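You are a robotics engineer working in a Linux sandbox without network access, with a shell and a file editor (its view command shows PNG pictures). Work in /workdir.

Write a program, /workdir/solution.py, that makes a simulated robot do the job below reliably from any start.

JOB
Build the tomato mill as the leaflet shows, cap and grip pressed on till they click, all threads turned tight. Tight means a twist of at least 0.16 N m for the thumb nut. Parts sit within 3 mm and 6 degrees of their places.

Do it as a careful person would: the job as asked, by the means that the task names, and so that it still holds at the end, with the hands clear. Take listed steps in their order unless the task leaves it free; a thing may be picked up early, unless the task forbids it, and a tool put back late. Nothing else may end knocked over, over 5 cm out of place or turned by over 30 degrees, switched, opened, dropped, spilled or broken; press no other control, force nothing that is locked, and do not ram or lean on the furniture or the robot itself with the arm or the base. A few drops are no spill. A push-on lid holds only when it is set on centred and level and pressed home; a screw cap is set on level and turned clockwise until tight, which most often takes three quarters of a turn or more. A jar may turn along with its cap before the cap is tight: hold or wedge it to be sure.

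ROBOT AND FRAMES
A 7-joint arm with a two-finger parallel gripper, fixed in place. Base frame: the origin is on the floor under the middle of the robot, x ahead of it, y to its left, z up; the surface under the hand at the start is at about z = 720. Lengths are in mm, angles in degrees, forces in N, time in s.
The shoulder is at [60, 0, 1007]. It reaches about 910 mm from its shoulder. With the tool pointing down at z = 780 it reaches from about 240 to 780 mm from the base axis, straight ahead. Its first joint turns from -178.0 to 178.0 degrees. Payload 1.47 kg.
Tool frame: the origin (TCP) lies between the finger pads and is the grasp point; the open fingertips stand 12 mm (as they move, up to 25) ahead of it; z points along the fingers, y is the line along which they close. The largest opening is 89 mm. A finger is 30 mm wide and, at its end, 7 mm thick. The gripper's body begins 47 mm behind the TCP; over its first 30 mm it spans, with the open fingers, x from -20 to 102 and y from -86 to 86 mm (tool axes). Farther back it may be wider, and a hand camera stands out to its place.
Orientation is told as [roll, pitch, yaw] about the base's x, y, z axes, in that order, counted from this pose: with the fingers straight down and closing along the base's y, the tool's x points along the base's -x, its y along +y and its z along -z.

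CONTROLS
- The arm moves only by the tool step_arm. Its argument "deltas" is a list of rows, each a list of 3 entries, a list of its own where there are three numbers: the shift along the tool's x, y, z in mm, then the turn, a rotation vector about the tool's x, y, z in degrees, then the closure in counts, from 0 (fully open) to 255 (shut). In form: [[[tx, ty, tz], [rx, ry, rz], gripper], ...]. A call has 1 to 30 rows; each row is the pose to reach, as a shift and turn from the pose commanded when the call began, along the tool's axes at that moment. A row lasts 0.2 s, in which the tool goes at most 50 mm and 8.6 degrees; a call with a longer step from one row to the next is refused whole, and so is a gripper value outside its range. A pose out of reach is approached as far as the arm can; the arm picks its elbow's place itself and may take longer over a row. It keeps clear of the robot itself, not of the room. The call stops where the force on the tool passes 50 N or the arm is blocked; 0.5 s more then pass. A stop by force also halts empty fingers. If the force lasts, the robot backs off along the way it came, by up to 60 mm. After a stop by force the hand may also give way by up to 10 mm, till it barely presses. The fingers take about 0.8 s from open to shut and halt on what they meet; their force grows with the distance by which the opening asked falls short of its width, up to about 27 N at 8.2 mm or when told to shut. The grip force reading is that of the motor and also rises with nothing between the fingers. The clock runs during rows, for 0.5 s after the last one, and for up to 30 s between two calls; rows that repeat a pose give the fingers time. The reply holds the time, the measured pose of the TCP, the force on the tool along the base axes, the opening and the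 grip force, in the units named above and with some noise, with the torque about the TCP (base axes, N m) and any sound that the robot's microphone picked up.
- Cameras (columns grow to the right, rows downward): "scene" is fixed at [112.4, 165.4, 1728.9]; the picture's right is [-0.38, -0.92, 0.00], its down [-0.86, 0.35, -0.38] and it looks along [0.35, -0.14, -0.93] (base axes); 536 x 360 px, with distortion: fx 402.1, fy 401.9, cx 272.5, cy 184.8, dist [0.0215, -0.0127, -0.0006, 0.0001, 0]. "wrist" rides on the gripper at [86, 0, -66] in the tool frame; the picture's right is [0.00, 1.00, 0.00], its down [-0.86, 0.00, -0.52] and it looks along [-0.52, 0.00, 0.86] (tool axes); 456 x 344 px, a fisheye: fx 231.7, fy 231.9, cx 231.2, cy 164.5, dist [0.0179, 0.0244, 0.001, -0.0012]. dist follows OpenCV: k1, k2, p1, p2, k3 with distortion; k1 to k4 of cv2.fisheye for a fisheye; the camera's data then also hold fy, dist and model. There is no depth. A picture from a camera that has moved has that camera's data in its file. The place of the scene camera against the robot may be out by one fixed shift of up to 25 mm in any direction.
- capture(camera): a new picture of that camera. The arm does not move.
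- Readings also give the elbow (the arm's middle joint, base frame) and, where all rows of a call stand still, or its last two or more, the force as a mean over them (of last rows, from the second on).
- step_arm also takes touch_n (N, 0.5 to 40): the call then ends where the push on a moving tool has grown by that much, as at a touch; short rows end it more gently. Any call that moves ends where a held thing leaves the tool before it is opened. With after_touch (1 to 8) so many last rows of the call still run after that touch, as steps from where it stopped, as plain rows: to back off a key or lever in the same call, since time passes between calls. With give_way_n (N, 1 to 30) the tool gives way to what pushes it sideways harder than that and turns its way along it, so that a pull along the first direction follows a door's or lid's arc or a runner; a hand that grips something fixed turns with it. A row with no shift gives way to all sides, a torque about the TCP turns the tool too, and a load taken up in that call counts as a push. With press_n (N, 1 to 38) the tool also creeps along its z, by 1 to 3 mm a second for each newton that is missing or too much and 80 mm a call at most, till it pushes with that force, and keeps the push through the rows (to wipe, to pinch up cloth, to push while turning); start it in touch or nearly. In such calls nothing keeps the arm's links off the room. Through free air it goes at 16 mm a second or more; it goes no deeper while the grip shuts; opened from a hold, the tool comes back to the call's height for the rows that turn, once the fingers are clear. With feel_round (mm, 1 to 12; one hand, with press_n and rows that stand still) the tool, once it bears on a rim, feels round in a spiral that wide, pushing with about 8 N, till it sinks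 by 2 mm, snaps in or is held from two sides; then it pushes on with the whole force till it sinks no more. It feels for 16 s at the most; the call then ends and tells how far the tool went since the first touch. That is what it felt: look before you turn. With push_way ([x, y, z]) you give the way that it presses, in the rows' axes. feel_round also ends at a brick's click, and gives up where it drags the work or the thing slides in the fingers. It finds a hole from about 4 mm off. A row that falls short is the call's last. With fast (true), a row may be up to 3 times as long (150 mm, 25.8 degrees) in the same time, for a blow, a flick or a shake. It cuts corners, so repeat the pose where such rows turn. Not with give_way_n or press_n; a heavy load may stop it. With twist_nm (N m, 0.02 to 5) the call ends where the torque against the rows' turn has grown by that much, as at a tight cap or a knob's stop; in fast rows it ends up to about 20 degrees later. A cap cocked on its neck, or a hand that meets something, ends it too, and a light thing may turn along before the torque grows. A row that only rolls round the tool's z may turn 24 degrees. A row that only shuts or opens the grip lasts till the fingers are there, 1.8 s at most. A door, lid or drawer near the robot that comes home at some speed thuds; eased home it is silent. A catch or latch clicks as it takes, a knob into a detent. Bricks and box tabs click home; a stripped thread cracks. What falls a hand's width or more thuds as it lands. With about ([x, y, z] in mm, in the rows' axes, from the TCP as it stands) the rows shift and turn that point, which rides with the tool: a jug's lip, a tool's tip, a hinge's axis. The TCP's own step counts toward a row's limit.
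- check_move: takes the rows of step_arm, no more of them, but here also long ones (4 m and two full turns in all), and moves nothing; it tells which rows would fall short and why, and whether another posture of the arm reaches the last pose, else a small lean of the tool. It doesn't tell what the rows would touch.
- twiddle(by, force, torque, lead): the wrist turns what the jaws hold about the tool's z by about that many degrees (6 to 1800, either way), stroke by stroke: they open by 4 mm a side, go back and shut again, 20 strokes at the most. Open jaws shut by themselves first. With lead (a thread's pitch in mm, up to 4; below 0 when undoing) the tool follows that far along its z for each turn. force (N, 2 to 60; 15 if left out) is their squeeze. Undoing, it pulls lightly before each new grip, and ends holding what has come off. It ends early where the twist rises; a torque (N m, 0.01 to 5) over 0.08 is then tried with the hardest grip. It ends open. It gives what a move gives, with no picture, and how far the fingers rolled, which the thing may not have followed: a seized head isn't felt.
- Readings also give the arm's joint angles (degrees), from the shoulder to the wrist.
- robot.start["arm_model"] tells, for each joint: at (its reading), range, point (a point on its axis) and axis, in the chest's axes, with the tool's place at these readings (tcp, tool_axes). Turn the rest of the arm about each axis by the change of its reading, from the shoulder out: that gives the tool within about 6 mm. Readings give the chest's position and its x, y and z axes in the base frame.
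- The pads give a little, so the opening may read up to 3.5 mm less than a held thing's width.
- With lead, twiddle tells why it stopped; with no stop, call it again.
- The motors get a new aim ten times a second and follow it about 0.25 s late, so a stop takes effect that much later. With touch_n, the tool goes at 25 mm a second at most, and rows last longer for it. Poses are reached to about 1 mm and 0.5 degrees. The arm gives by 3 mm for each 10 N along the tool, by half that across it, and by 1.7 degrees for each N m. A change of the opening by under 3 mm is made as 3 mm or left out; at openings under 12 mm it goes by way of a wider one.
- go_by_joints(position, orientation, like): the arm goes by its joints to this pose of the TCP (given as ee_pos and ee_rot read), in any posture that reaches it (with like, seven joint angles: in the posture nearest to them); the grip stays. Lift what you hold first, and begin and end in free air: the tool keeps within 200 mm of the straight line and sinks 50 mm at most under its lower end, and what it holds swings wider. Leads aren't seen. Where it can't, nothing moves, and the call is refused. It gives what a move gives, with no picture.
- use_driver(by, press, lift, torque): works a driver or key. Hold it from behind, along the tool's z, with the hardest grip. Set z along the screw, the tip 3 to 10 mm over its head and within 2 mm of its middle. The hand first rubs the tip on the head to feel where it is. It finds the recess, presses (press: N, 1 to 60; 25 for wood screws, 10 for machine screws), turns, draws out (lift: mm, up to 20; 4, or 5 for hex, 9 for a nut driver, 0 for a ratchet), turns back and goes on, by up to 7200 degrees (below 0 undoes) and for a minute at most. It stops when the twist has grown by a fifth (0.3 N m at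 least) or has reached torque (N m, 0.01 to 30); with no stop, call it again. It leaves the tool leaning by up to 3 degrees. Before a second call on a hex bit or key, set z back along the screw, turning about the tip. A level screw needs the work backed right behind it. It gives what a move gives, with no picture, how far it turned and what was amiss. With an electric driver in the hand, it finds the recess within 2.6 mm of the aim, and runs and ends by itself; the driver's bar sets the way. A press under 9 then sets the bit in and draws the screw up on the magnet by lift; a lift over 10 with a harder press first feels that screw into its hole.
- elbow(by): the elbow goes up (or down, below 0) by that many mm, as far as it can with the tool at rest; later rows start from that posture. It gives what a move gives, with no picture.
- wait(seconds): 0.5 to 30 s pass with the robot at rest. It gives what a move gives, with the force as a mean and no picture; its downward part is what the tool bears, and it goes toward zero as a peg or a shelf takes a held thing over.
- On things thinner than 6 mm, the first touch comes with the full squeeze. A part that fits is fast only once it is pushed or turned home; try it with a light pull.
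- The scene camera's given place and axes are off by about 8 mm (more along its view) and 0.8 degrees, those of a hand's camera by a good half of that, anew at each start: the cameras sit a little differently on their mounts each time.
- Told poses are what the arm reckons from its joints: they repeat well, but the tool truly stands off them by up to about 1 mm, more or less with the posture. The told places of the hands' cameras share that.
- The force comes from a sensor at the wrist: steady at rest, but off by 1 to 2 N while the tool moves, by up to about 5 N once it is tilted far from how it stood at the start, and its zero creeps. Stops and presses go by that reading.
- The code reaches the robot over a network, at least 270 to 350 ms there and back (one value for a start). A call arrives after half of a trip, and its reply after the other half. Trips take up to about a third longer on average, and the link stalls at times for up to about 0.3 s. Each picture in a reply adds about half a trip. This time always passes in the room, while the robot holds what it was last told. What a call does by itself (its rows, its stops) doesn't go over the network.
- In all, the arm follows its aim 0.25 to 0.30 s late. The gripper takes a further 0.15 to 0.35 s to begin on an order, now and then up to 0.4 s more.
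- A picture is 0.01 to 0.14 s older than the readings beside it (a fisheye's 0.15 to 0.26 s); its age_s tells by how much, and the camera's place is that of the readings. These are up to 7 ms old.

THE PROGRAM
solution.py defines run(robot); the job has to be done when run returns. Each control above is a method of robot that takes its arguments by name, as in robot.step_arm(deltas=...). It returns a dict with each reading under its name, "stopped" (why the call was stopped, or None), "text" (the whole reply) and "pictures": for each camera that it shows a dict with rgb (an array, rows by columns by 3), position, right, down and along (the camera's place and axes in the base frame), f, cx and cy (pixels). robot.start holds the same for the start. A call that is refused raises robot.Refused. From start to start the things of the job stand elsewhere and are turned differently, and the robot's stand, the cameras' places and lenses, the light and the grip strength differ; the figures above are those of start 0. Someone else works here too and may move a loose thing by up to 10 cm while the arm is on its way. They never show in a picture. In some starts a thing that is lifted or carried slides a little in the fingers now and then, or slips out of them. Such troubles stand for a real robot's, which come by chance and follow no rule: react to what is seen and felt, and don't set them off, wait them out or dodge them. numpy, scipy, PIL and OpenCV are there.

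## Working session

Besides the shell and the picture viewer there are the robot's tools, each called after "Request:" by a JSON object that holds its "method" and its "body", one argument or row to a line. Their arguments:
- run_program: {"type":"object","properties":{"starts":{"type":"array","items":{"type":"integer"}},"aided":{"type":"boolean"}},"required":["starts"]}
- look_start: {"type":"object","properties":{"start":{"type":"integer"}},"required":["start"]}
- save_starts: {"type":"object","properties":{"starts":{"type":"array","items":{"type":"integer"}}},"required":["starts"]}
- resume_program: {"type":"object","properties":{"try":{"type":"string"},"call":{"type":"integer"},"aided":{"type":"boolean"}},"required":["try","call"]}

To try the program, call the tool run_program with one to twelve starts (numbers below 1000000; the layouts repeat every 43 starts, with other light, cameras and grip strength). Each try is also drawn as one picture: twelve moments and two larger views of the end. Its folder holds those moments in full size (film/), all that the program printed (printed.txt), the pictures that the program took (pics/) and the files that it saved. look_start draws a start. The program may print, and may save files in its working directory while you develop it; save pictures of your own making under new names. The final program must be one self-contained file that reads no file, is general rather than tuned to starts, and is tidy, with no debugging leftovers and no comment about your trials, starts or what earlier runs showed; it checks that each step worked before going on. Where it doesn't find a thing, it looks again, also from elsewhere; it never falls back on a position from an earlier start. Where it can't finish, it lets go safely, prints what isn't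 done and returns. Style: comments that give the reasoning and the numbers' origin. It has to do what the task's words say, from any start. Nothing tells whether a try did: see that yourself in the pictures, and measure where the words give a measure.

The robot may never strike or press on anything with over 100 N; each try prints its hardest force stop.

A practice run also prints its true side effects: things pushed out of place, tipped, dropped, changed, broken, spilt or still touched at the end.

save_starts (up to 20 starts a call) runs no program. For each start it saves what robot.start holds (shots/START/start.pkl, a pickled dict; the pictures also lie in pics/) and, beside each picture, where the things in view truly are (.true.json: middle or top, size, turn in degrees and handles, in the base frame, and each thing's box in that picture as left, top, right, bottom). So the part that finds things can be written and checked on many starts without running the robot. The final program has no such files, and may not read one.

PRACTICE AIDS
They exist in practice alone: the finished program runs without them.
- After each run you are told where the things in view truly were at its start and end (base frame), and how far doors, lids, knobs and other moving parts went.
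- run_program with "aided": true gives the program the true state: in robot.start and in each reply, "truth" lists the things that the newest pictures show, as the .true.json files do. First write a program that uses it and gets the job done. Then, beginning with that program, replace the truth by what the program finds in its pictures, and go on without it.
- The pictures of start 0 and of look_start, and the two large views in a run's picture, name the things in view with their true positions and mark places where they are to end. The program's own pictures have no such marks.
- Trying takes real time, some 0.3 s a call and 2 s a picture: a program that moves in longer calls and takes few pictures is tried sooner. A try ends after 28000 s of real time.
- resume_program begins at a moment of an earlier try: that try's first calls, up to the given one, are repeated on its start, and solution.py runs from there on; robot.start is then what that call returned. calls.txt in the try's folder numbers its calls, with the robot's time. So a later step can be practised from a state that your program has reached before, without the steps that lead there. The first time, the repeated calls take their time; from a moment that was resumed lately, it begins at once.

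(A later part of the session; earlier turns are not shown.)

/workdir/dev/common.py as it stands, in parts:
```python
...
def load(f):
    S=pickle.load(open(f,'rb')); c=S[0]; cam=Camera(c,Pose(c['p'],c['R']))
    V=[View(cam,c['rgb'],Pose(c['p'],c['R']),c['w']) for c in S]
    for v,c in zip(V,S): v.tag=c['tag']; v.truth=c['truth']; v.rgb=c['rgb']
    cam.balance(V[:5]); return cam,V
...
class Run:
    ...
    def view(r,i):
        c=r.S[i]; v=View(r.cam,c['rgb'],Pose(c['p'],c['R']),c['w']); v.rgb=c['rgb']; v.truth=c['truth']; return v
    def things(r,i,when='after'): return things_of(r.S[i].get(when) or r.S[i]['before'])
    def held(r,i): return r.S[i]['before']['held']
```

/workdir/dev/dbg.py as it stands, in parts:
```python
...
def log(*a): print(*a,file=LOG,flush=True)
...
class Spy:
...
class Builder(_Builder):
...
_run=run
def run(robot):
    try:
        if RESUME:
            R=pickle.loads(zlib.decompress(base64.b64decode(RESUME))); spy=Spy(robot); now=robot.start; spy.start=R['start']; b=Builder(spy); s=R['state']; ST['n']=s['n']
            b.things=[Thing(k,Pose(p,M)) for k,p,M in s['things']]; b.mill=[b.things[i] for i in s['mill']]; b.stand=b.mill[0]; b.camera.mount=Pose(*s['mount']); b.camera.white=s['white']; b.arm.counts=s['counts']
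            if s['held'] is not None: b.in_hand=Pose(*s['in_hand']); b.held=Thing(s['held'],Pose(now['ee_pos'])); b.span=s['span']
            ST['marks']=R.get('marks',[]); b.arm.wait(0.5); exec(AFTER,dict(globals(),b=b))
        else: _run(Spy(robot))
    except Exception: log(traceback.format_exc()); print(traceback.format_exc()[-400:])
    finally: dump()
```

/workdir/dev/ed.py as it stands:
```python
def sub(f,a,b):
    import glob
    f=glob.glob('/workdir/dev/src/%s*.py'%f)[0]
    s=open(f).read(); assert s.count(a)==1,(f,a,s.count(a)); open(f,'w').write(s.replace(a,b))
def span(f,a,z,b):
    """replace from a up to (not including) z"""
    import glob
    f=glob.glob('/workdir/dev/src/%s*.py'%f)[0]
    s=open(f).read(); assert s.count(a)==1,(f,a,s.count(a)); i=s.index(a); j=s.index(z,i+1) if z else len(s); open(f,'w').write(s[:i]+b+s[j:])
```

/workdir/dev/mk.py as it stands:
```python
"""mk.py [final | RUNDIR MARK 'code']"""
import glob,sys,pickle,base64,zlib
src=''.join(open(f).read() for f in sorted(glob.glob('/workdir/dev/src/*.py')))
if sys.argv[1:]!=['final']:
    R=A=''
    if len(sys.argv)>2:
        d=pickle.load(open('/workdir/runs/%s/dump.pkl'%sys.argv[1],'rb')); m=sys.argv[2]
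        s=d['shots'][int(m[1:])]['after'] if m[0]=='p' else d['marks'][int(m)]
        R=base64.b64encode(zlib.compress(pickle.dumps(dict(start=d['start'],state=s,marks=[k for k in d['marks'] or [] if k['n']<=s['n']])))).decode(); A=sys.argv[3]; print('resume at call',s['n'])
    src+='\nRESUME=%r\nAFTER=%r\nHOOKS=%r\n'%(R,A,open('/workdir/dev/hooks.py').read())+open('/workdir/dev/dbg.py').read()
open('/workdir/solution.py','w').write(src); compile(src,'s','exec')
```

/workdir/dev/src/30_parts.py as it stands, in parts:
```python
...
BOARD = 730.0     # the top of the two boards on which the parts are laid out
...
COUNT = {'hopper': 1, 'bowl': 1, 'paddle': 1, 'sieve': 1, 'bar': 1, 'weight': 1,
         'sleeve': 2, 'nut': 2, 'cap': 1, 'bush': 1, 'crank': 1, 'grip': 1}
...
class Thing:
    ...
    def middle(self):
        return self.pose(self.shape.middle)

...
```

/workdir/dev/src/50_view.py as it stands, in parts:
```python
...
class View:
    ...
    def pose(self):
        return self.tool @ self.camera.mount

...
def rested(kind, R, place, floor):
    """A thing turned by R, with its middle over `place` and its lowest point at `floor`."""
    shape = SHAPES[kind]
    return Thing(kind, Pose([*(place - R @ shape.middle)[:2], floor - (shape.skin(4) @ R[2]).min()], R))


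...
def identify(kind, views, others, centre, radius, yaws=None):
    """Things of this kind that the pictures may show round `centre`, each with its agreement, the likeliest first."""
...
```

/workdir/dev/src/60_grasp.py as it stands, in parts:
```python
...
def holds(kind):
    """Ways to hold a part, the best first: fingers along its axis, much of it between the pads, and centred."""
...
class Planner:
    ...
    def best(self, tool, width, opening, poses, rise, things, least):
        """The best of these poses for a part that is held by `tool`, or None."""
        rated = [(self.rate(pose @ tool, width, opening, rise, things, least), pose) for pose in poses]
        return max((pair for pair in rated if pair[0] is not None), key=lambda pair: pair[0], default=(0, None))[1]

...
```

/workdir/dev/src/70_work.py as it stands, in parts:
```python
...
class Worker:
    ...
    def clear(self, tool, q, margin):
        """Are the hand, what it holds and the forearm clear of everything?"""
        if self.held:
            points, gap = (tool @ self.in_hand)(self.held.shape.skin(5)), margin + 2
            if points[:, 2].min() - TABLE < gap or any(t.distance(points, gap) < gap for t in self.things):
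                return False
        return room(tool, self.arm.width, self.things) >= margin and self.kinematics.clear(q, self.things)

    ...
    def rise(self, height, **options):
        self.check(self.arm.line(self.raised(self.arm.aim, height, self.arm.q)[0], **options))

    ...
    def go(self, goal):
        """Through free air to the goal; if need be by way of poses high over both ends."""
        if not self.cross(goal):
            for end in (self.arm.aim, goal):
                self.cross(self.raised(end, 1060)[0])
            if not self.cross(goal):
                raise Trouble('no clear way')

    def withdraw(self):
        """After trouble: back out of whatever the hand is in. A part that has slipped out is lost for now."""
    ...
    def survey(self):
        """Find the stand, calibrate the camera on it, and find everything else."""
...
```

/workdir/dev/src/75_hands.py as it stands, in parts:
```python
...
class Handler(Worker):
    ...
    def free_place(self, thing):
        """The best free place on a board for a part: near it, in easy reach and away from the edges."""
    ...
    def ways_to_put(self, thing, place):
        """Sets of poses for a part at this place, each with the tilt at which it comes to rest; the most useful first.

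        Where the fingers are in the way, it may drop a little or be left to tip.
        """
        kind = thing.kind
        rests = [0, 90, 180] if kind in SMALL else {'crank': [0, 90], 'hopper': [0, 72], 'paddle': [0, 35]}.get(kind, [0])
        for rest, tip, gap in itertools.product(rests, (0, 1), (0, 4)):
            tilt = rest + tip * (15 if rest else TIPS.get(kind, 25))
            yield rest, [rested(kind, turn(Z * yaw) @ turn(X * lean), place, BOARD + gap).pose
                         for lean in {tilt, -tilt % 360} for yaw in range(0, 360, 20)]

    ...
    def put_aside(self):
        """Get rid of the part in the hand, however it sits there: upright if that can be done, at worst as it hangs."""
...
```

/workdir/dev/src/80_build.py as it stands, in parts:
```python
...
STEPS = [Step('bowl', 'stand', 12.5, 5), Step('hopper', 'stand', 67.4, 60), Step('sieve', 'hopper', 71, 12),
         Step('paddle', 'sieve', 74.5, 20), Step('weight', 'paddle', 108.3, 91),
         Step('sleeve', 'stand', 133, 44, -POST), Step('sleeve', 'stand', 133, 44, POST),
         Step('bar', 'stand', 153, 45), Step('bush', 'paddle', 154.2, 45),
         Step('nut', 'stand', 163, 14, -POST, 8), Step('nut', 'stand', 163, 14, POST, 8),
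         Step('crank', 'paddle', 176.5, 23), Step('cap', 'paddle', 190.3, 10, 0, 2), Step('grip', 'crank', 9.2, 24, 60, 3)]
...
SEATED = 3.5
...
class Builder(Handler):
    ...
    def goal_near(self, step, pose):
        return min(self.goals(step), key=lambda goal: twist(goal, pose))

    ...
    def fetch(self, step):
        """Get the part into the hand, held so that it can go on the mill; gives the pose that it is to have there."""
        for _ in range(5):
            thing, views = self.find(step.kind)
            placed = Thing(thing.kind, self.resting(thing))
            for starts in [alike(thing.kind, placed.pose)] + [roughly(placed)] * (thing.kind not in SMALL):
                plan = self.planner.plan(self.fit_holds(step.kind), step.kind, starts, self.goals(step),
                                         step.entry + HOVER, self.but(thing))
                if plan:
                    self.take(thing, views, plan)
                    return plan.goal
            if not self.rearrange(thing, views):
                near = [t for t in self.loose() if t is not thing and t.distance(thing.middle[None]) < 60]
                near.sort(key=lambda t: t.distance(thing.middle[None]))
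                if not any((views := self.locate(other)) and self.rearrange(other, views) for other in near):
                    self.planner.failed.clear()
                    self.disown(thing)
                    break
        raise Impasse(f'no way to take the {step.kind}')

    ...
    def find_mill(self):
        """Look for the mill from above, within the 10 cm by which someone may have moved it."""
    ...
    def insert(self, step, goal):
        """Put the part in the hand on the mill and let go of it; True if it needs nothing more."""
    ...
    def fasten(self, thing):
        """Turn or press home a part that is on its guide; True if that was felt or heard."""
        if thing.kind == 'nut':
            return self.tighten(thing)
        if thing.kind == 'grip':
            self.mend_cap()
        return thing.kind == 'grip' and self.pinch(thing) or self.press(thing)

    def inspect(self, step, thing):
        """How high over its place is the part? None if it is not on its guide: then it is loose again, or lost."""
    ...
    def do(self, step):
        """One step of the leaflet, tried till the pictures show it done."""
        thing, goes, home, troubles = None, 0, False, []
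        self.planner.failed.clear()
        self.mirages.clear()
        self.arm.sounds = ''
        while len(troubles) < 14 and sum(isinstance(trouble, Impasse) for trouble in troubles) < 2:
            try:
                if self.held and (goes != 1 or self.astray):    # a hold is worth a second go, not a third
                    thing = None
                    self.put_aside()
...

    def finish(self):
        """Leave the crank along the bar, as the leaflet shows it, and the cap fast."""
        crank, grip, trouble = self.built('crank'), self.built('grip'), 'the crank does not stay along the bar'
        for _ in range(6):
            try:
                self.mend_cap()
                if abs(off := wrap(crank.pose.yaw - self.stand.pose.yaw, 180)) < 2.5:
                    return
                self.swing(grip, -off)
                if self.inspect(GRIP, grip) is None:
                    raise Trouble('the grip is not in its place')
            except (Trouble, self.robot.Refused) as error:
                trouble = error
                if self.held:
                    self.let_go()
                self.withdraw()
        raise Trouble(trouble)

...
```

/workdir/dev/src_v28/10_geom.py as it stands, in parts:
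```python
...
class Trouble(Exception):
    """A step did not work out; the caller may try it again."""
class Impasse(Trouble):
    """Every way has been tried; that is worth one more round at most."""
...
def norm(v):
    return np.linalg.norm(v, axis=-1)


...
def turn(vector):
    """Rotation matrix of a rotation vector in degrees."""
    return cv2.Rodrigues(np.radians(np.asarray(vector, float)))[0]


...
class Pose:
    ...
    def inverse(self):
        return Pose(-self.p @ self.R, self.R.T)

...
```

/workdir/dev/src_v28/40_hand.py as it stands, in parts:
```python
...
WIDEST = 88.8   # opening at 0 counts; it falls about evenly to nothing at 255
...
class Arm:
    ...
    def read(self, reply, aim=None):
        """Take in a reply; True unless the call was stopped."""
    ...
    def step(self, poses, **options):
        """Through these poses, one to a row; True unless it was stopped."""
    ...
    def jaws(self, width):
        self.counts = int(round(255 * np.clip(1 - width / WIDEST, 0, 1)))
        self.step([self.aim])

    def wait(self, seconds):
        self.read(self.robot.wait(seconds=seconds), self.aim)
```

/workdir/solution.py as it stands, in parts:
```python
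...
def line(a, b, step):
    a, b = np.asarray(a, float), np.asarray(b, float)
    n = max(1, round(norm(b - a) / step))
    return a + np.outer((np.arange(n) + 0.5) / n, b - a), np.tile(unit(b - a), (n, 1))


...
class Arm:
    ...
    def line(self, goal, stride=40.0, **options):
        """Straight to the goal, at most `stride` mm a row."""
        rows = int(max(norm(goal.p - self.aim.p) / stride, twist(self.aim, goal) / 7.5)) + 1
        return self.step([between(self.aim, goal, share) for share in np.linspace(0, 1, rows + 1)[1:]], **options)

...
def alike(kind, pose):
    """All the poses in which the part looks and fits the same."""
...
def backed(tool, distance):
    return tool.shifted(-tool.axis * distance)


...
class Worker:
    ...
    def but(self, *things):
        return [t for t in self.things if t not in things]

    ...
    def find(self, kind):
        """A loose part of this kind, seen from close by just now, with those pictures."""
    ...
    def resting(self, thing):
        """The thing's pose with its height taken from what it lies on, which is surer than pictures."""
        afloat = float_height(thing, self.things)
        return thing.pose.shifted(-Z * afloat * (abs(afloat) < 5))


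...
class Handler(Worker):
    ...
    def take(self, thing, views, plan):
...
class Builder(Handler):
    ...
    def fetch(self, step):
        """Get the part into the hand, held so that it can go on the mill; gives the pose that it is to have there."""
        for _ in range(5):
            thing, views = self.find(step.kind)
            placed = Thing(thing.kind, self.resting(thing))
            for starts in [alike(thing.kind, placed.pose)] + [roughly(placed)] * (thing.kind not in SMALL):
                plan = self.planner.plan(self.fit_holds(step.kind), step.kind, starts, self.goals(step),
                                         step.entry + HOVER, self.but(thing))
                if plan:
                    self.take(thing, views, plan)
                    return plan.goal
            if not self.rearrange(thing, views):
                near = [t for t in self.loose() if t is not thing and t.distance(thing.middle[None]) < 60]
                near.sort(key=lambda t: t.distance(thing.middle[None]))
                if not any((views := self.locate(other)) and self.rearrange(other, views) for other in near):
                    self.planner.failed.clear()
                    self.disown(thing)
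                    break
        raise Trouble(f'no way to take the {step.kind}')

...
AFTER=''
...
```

```bash
cd /workdir/dev; cat > x.py <<'EOF'
from ed import *
span('80','''        thing, goes, home, troubles = None, 0, False, []''','''    def finish(''','''        thing, goes, home, trouble, patience = None, 0, False, None, 16
        self.planner.failed.clear()
        self.mirages.clear()
        self.arm.sounds = ''
        while (patience := patience - 1) > 0:
            try:
                if self.held and (goes != 1 or self.astray):    # a hold is worth a second go, not a third
                    thing = None
                    self.put_aside()
                if self.astray:
                    self.find_mill()
                if thing is None:
                    goes = 0
                    goal, thing = self.fetch(step), self.held
                if self.held:
                    goes, home = goes + 1, not step.proud
                    home = self.insert(step, self.goal_near(step, goal))
                height = self.inspect(step, thing)
                if height is None:
                    thing, trouble = None, f'the {step.kind} does not stay in its place'
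                elif home and height < SEATED:
                    return self.mill.append(thing)
                else:
                    trouble = f'the {step.kind} does not go home'
                    home = self.fasten(thing)
            except (Trouble, self.robot.Refused) as error:
                trouble, patience = str(error), patience - 7 * isinstance(error, Impasse)
                self.withdraw()
                if thing and thing not in self.things + [self.held] and norm((self.arm.pose.p - goal.p)[:2]) > 130:
                    thing = None    # it slipped out, and too far from its guide to have dropped onto it
        raise Trouble(trouble)

''')
EOF
python x.py
python - <<'EOF'
import re
s=open('/workdir/dev/mk.py').read()
s=s.replace("    if len(sys.argv)>2:\n","    if len(sys.argv)==3: A=open(sys.argv[2]).read()\n    elif len(sys.argv)>2:\n")
open('/workdir/dev/mk.py','w').write(s)
s=open('/workdir/dev/dbg.py').read()
s=s.replace("        else: _run(Spy(robot))","        elif AFTER: exec(AFTER,dict(globals(),spy=Spy(robot)))\n        else: _run(Spy(robot))")
open('/workdir/dev/dbg.py','w').write(s)
EOF
cat > st1.py <<'EOF'
b=Builder(spy); b.survey(); b.built=lambda kind:b.stand
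rnd=np.random.default_rng(int(abs(b.stand.pose.p[0])))
def get(step):
    b.planner.failed.clear(); b.mirages.clear(); n=0
    while n<8:
        try:
            if b.held: b.put_aside()
            b.fetch(step); log('=== GOT',step.kind,ST['n']); return True
        except Trouble as e: n+=1+3*isinstance(e,Impasse); b.withdraw()
    log('=== FAILED',step.kind,ST['n'])
def drop(tilt,height):
    kind=b.held.kind; place=b.free_place(b.held)
    for tl in range(tilt,-1,-10):
        goals=[rested(kind,turn(Z*yaw)@turn(X*tl)@turn(Z*spin),place,BOARD+height).pose for yaw in range(0,360,45) for spin in range(0,360,45)]
        goal=b.planner.best(b.in_hand.inverse(),b.span,b.span+8,goals,0,b.things,0)
        if goal: break
    b.go(goal@b.in_hand.inverse()); b.arm.jaws(WIDEST); b.held=None; b.arm.wait(2); log('=== DROPPED',kind,tl,height,ST['n']); b.rise(1000)
for k,drops in ((3,[(10,40),(60,60),(20,120)]),(1,[(90,70)]),(11,[(90,90)]),(0,[(100,80)])):
    try:
        if not get(STEPS[k]): continue
        for t,h in drops:
            drop(t,h)
            if not get(STEPS[k]): break
        if b.held: b.put_aside()
    except Trouble: b.withdraw()
EOF
cat > t2.py <<'EOF'
from common import *
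import json
for k in COUNT: t=time.time(); print(k,len(holds(k)),sum(h.makeshift for h in holds(k)),'%.1f'%(time.time()-t))
r=Run('028_start27'); T=[t for t in r.things(37) if t.kind!='paddle']
V=[r.view(i) for i in (35,36)]
t=time.time(); print([(x.middle.round(),round(x.pose.tilt),round(s,2)) for x,s in identify('paddle',V,T,np.array([359,-304,0.]),300)],time.time()-t)
EOF
OMP_NUM_THREADS=1 python t2.py
```

```text
hopper 4864 1794 0.2
bowl 839 225 0.0
paddle 7272 0 0.3
sieve 297 0 0.0
bar 2010 1212 0.1
weight 772 0 0.0
sleeve 786 0 0.0
nut 706 0 0.0
cap 706 0 0.0
bush 706 0 0.0
crank 8900 6272 0.4
grip 786 0 0.0
[(array([ 369., -293.,  790.]), 64, np.float64(0.29)), (array([ 445., -307.,  800.]), 30, np.float64(0.25)), (array([ 410., -349.,  751.]), 111, np.float64(0.18)), (array([ 372., -312.,  790.]), 15, np.float64(0.22)), (array([ 400., -260.,  755.]), 101, np.float64(0.16)), (array([379., -20., 757.]), 100, np.float64(0.14)), (array([ 418., -216.,  790.]), 42, np.float64(0.13)), (array([292., -49., 758.]), 120, np.float64(0.1)), (array([328.,  -5., 796.]), 4, np.float64(0.1)), (array([ 414., -208.,  784.]), 2, np.float64(0.1)), (array([341.,  -1., 798.]), 38, np.float64(0.07))] 50.852097034454346
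```

```bash
cd /workdir/dev; python mk.py st1.py
```

```text
(no output)
```

Request:
{"method": "run_program", "body": {
  "starts": [27,16],
  "aided": true
}}

```text
start 27: the program ran to its end; ended at 1167 s after 400 calls; force stops 0; side effects: none; picture: runs/029_start27/film.png
truly, at the start (base frame, mm): mill stand middle [463.0, 58.0, 808.0], turned -91.0 degrees; catch bowl middle [548.0, 273.0, 755.0], turned -130.0 degrees; red hopper middle [377.0, 340.0, 762.0], turned -92.0 degrees; sieve disc middle [554.0, 414.0, 741.0], turned -92.0 degrees; mill paddle middle [397.0, -329.0, 792.0], turned 97.0 degrees; press weight middle [602.0, -100.0, 736.0], turned 7.0 degrees; orange sleeve middle [533.0, -285.0, 740.0], turned -39.0 degrees; orange sleeve middle [385.0, -93.0, 730.0], turned -60.0 degrees; bridge bar middle [297.0, -155.0, 735.0], turned -109.0 degrees; flanged bush middle [579.0, -253.0, 740.0], turned -1.0 degrees; mill crank middle [395.0, -224.0, 747.0], turned -90.0 degrees; thumb nut middle [577.0, -158.0, 737.0], turned 86.0 degrees; thumb nut middle [580.0, -350.0, 737.0], turned 180.0 degrees; red cap middle [475.0, -318.0, 738.0], turned 76.0 degrees; wooden grip middle [578.0, -212.0, 741.0], turned 108.0 degrees; mill parts board middle [455.0, -240.0, 733.0], turned -90.0 degrees
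truly, at the end (base frame, mm): mill stand middle [463.0, 58.0, 808.0], turned -91.0 degrees; catch bowl middle [462.0, 58.0, 757.0], turned -77.0 degrees; red hopper middle [463.0, 58.0, 820.0], turned -91.0 degrees; sieve disc middle [463.0, 57.0, 802.0], turned -121.0 degrees; mill paddle middle [463.0, 57.0, 856.0], turned -92.0 degrees; press weight middle [464.0, 58.0, 836.0], turned 24.0 degrees; orange sleeve middle [461.0, -34.0, 863.0], turned -160.0 degrees; bridge bar middle [463.0, 57.0, 878.0], turned 89.0 degrees; flanged bush middle [463.0, 57.0, 884.0], turned 105.0 degrees; mill crank middle [395.0, -224.0, 747.0], turned -90.0 degrees; thumb nut middle [461.0, -34.0, 890.0], turned -39.0 degrees; thumb nut middle [480.0, -216.0, 737.0], turned 20.0 degrees; red cap middle [475.0, -318.0, 738.0], turned 76.0 degrees; wooden grip middle [580.0, -210.0, 741.0], turned 34.0 degrees; mill parts board middle [455.0, -240.0, 733.0], turned -90.0 degrees
Not finished: the nut is not to be found. Still to be fitted: nut, crank, cap, grip.

start 16: the program ran to its end; ended at 1717 s after 559 calls; force stops 0; side effects: none; picture: runs/029_start16/film.png
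truly, at the start (base frame, mm): mill stand middle [373.0, 374.0, 808.0], turned -110.0 degrees; catch bowl middle [316.0, 635.0, 755.0], turned -57.0 degrees; red hopper middle [132.0, 500.0, 762.0], turned -53.0 degrees; sieve disc middle [213.0, 716.0, 741.0], turned -44.0 degrees; mill paddle middle [658.0, 134.0, 792.0], turned -42.0 degrees; press weight middle [557.0, 221.0, 738.0], turned -137.0 degrees; orange sleeve middle [731.0, 254.0, 740.0], turned -75.0 degrees; orange sleeve middle [433.0, 238.0, 729.0], turned -133.0 degrees; bridge bar middle [505.0, 84.0, 735.0], turned -42.0 degrees; flanged bush middle [640.0, 286.0, 740.0], turned 175.0 degrees; mill crank middle [554.0, 124.0, 747.0], turned 128.0 degrees; thumb nut middle [555.0, 311.0, 737.0], turned -21.0 degrees; thumb nut middle [761.0, 203.0, 737.0], turned -132.0 degrees; red cap middle [422.0, 188.0, 738.0], turned -31.0 degrees; wooden grip middle [475.0, 248.0, 741.0], turned 167.0 degrees; mill parts board middle [595.0, 184.0, 733.0], turned -42.0 degrees
truly, at the end (base frame, mm): mill stand middle [373.0, 374.0, 808.0], turned -110.0 degrees; red hopper middle [373.0, 375.0, 820.0], turned -109.0 degrees; sieve disc middle [374.0, 376.0, 802.0], turned 69.0 degrees; mill paddle middle [373.0, 375.0, 856.0], turned -112.0 degrees; press weight middle [373.0, 375.0, 836.0], turned -125.0 degrees; bridge bar middle [374.0, 375.0, 878.0], turned 70.0 degrees; flanged bush middle [374.0, 375.0, 884.0], turned -164.0 degrees; mill crank middle [364.0, 348.0, 911.0], turned -110.0 degrees; thumb nut middle [404.0, 461.0, 890.0], turned -160.0 degrees; thumb nut middle [343.0, 288.0, 890.0], turned -70.0 degrees; red cap middle [374.0, 375.0, 918.0], turned 6.0 degrees; wooden grip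 middle [354.0, 320.0, 922.0], turned 55.0 degrees; mill parts board middle [595.0, 184.0, 733.0], turned -42.0 degrees; hopper board middle [201.0, 589.0, 725.0], turned -44.0 degrees
The mill is built.
```

```bash
cd /workdir/dev; sed -i 's/if len(sys.argv)==3: A=/if len(sys.argv)==2: A=/' mk.py; python s1.py 029 | cut -c1-1500; grep -n '^locate nut\|^   nut\|^TROUBLE\|^=== \|^do\|^set_down\|^plan' ../runs/029_start27/log.txt | tail -42 | cut -c1-170
```

```text
029_start16 #81 (r5: SLIP; #229 set_down tilt 0; #249 the sleeve has turned in the hand; #256 set_down tilt 39; #359 set_down tilt 0; #524 swing -45.0; #552 swing 39.0; FINISHED call 557 t 1710 crank   yaw -109.7   true  yaw -110 || The mill is built.
029_start27 #308 (SLIPw the measured one; #345 set_down tilt 180; #352 no way to take the nut; #373   REF; #396 the nut is not to be found; #397 the nut is not to be found || Not finished: the nut is not to be found. Still to be fitted: nut, crank, cap, grip.
467:   nut [549.3 -406.5 726.3] tilt 11.7 yaw 0.9 err [0.3 -1.5 -0.7] true tilt 180 yaw 108 (2.7s)
474:locate nut [548.2 -405.4 728.8] tilt 178.3 yaw -88.3 err [-0.8 -0.4 1.8] true tilt 180 yaw 108 sc [0.49 0.54] (7.8s)
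475:plan NONE (0.0s)
476:plan NONE (0.4s)
477:plan NONE (0.6s)
478:plan NONE (0.4s)
479:plan NONE (0.6s)
480:plan NONE (0.4s)
481:plan NONE (0.6s)
482:plan NONE (0.4s)
483:plan NONE (0.6s)
484:plan NONE (0.4s)
485:plan NONE (0.6s)
486:plan NONE (0.4s)
487:plan NONE (0.6s)
488:plan NONE (0.4s)
489:plan NONE (0.6s)
490:plan NONE (0.4s)
491:plan NONE (0.6s)
492:plan lean -120 cost 11.1 tool [-15.3 0.0 -12.0] open 43 goal [479.8 -216.2 745.0] tilt 180 (0.6s)
513:set_down tilt 180 (3.1s)
521:locate nut [480.0 -216.6 738.4] tilt 178.1 yaw 164.5 err [-0.0 -0.6 1.4] true tilt 180 yaw 20 sc [0.56 0.65] (6.7s)
522:plan NONE (0.0s)
523:plan NONE (0.5s)
524:plan NONE (0.7s)
525:plan NONE (0.5s)
526:plan NONE (0.7s)
527:plan NONE (0.5s)
528:plan NONE (0.8s)
529:plan NONE (0.5s)
530:plan NONE (0.8s)
531:plan NONE (0.5s)
532:plan NONE (0.8s)
533:plan NONE (0.5s)
534:plan NONE (0.7s)
535:plan NONE (0.5s)
536:plan NONE (0.8s)
537:plan NONE (0.5s)
538:plan NONE (0.8s)
539:TROUBLE no way to take the nut
617:TROUBLE the nut is not to be found
619:TROUBLE the nut is not to be found
```

```bash
cd /workdir/dev; cat > x.py <<'EOF'
from ed import *
sub('75','''        kind = thing.kind
        rests''','''        kind, axis = thing.kind, X if thing.kind in ('crank', 'hopper', 'bar') else Y
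        rests''')
sub('75',"turn(Z * yaw) @ turn(X * lean), place","turn(Z * yaw) @ turn(axis * lean), place")
sub('80',"raise Impasse(f'no way to take the {step.kind}')","raise Trouble(f'no way to take the {step.kind}')")
EOF
python x.py
cat > mkst.py <<'EOF'
import json,glob,sys
JOBS={27:[(3,10,40),(3,60,60)],16:[(3,100,20),(3,20,120)],4:[(3,60,60),(3,5,45)],20:[(3,30,150),(3,100,20)],21:[(3,5,45),(3,45,100)],
      23:[(1,120,20)],24:[(1,120,30)],25:[(1,80,10),(7,90,3)],26:[(0,120,20)],28:[(0,120,30)],29:[(11,170,10),(11,120,40)],30:[(2,100,40),(9,170,5)]}
if len(sys.argv)>1: JOBS=eval(sys.argv[1])
T={}
for s,j in JOBS.items():
    t=json.load(open('/workdir/shots/%d/pics/000_scene.true.json'%s)); t=t if isinstance(t,list) else t.get('things',t)
    T[tuple([x for x in t if x['name']=='mill stand'][0]['centre'][:2])]=j
open('st1.py','w').write('JOBS=%r\n'%T+'''
b=Builder(spy); b.survey(); b.built=lambda kind:b.stand
job=JOBS[min(JOBS,key=lambda k:norm(b.stand.pose.p[:2]-k))]
def get(step):
    b.planner.failed.clear(); b.mirages.clear(); n=0
    while n<5 and ST['n']<190:
        try:
            if b.held: b.put_aside()
            b.fetch(step); log('=== GOT',step.kind,ST['n']); return True
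        except Trouble as e: n+=1+4*isinstance(e,Impasse); b.withdraw()
    log('=== FAILED',step.kind,ST['n'])
def drop(kind,tilt,height):
    thing,views=b.find(kind); place=b.free_place(thing); plan=None
    for tl in range(tilt,-1,-10):
        for ax in ((X,) if kind in('hopper','bar') else (Y,X) if kind=='crank' else (Y,)):
            goals=[rested(kind,turn(Z*yaw)@turn(ax*tl*s),place,BOARD+height).pose for yaw in range(0,360,30) for s in (1,-1)]
            plan=plan or b.planner.plan(holds(kind)[::2],kind,alike(kind,b.resting(thing)),goals,0,b.but(thing))
        if plan: break
    b.take(thing,views,plan); b.go(plan.goal@b.in_hand.inverse()); b.arm.jaws(WIDEST); b.held=None; b.arm.wait(2); log('=== DROPPED',kind,tl,height,ST['n']); b.arm.line(backed(b.arm.aim,60)); b.rise(1000)
for i,(k,t,h) in enumerate(job):
    try:
        if b.held: b.put_aside()
        drop(STEPS[k].kind,t,h)
        if not get(STEPS[k]) or ST['n']>130: break
    except Trouble: b.withdraw()
''')
print(list(JOBS))
EOF
python mkst.py && python mk.py st1.py && grep -c "^AFTER='JOBS" ../solution.py
```

```text
[27, 16, 4, 20, 21, 23, 24, 25, 26, 28, 29, 30]
Traceback (most recent call last):
  File "/workdir/dev/mk.py", line 6, in <module>
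    if len(sys.argv)==2: A=open(sys.argv[2]).read()
                                ~~~~~~~~^^^
IndexError: list index out of range
```

```bash
cd /workdir/dev; sed -i 's/A=open(sys.argv\[2\]).read()/A=open(sys.argv[1]).read()/' mk.py; python mk.py st1.py && grep -c "^AFTER=.JOBS" ../solution.py
```

```text
1
```

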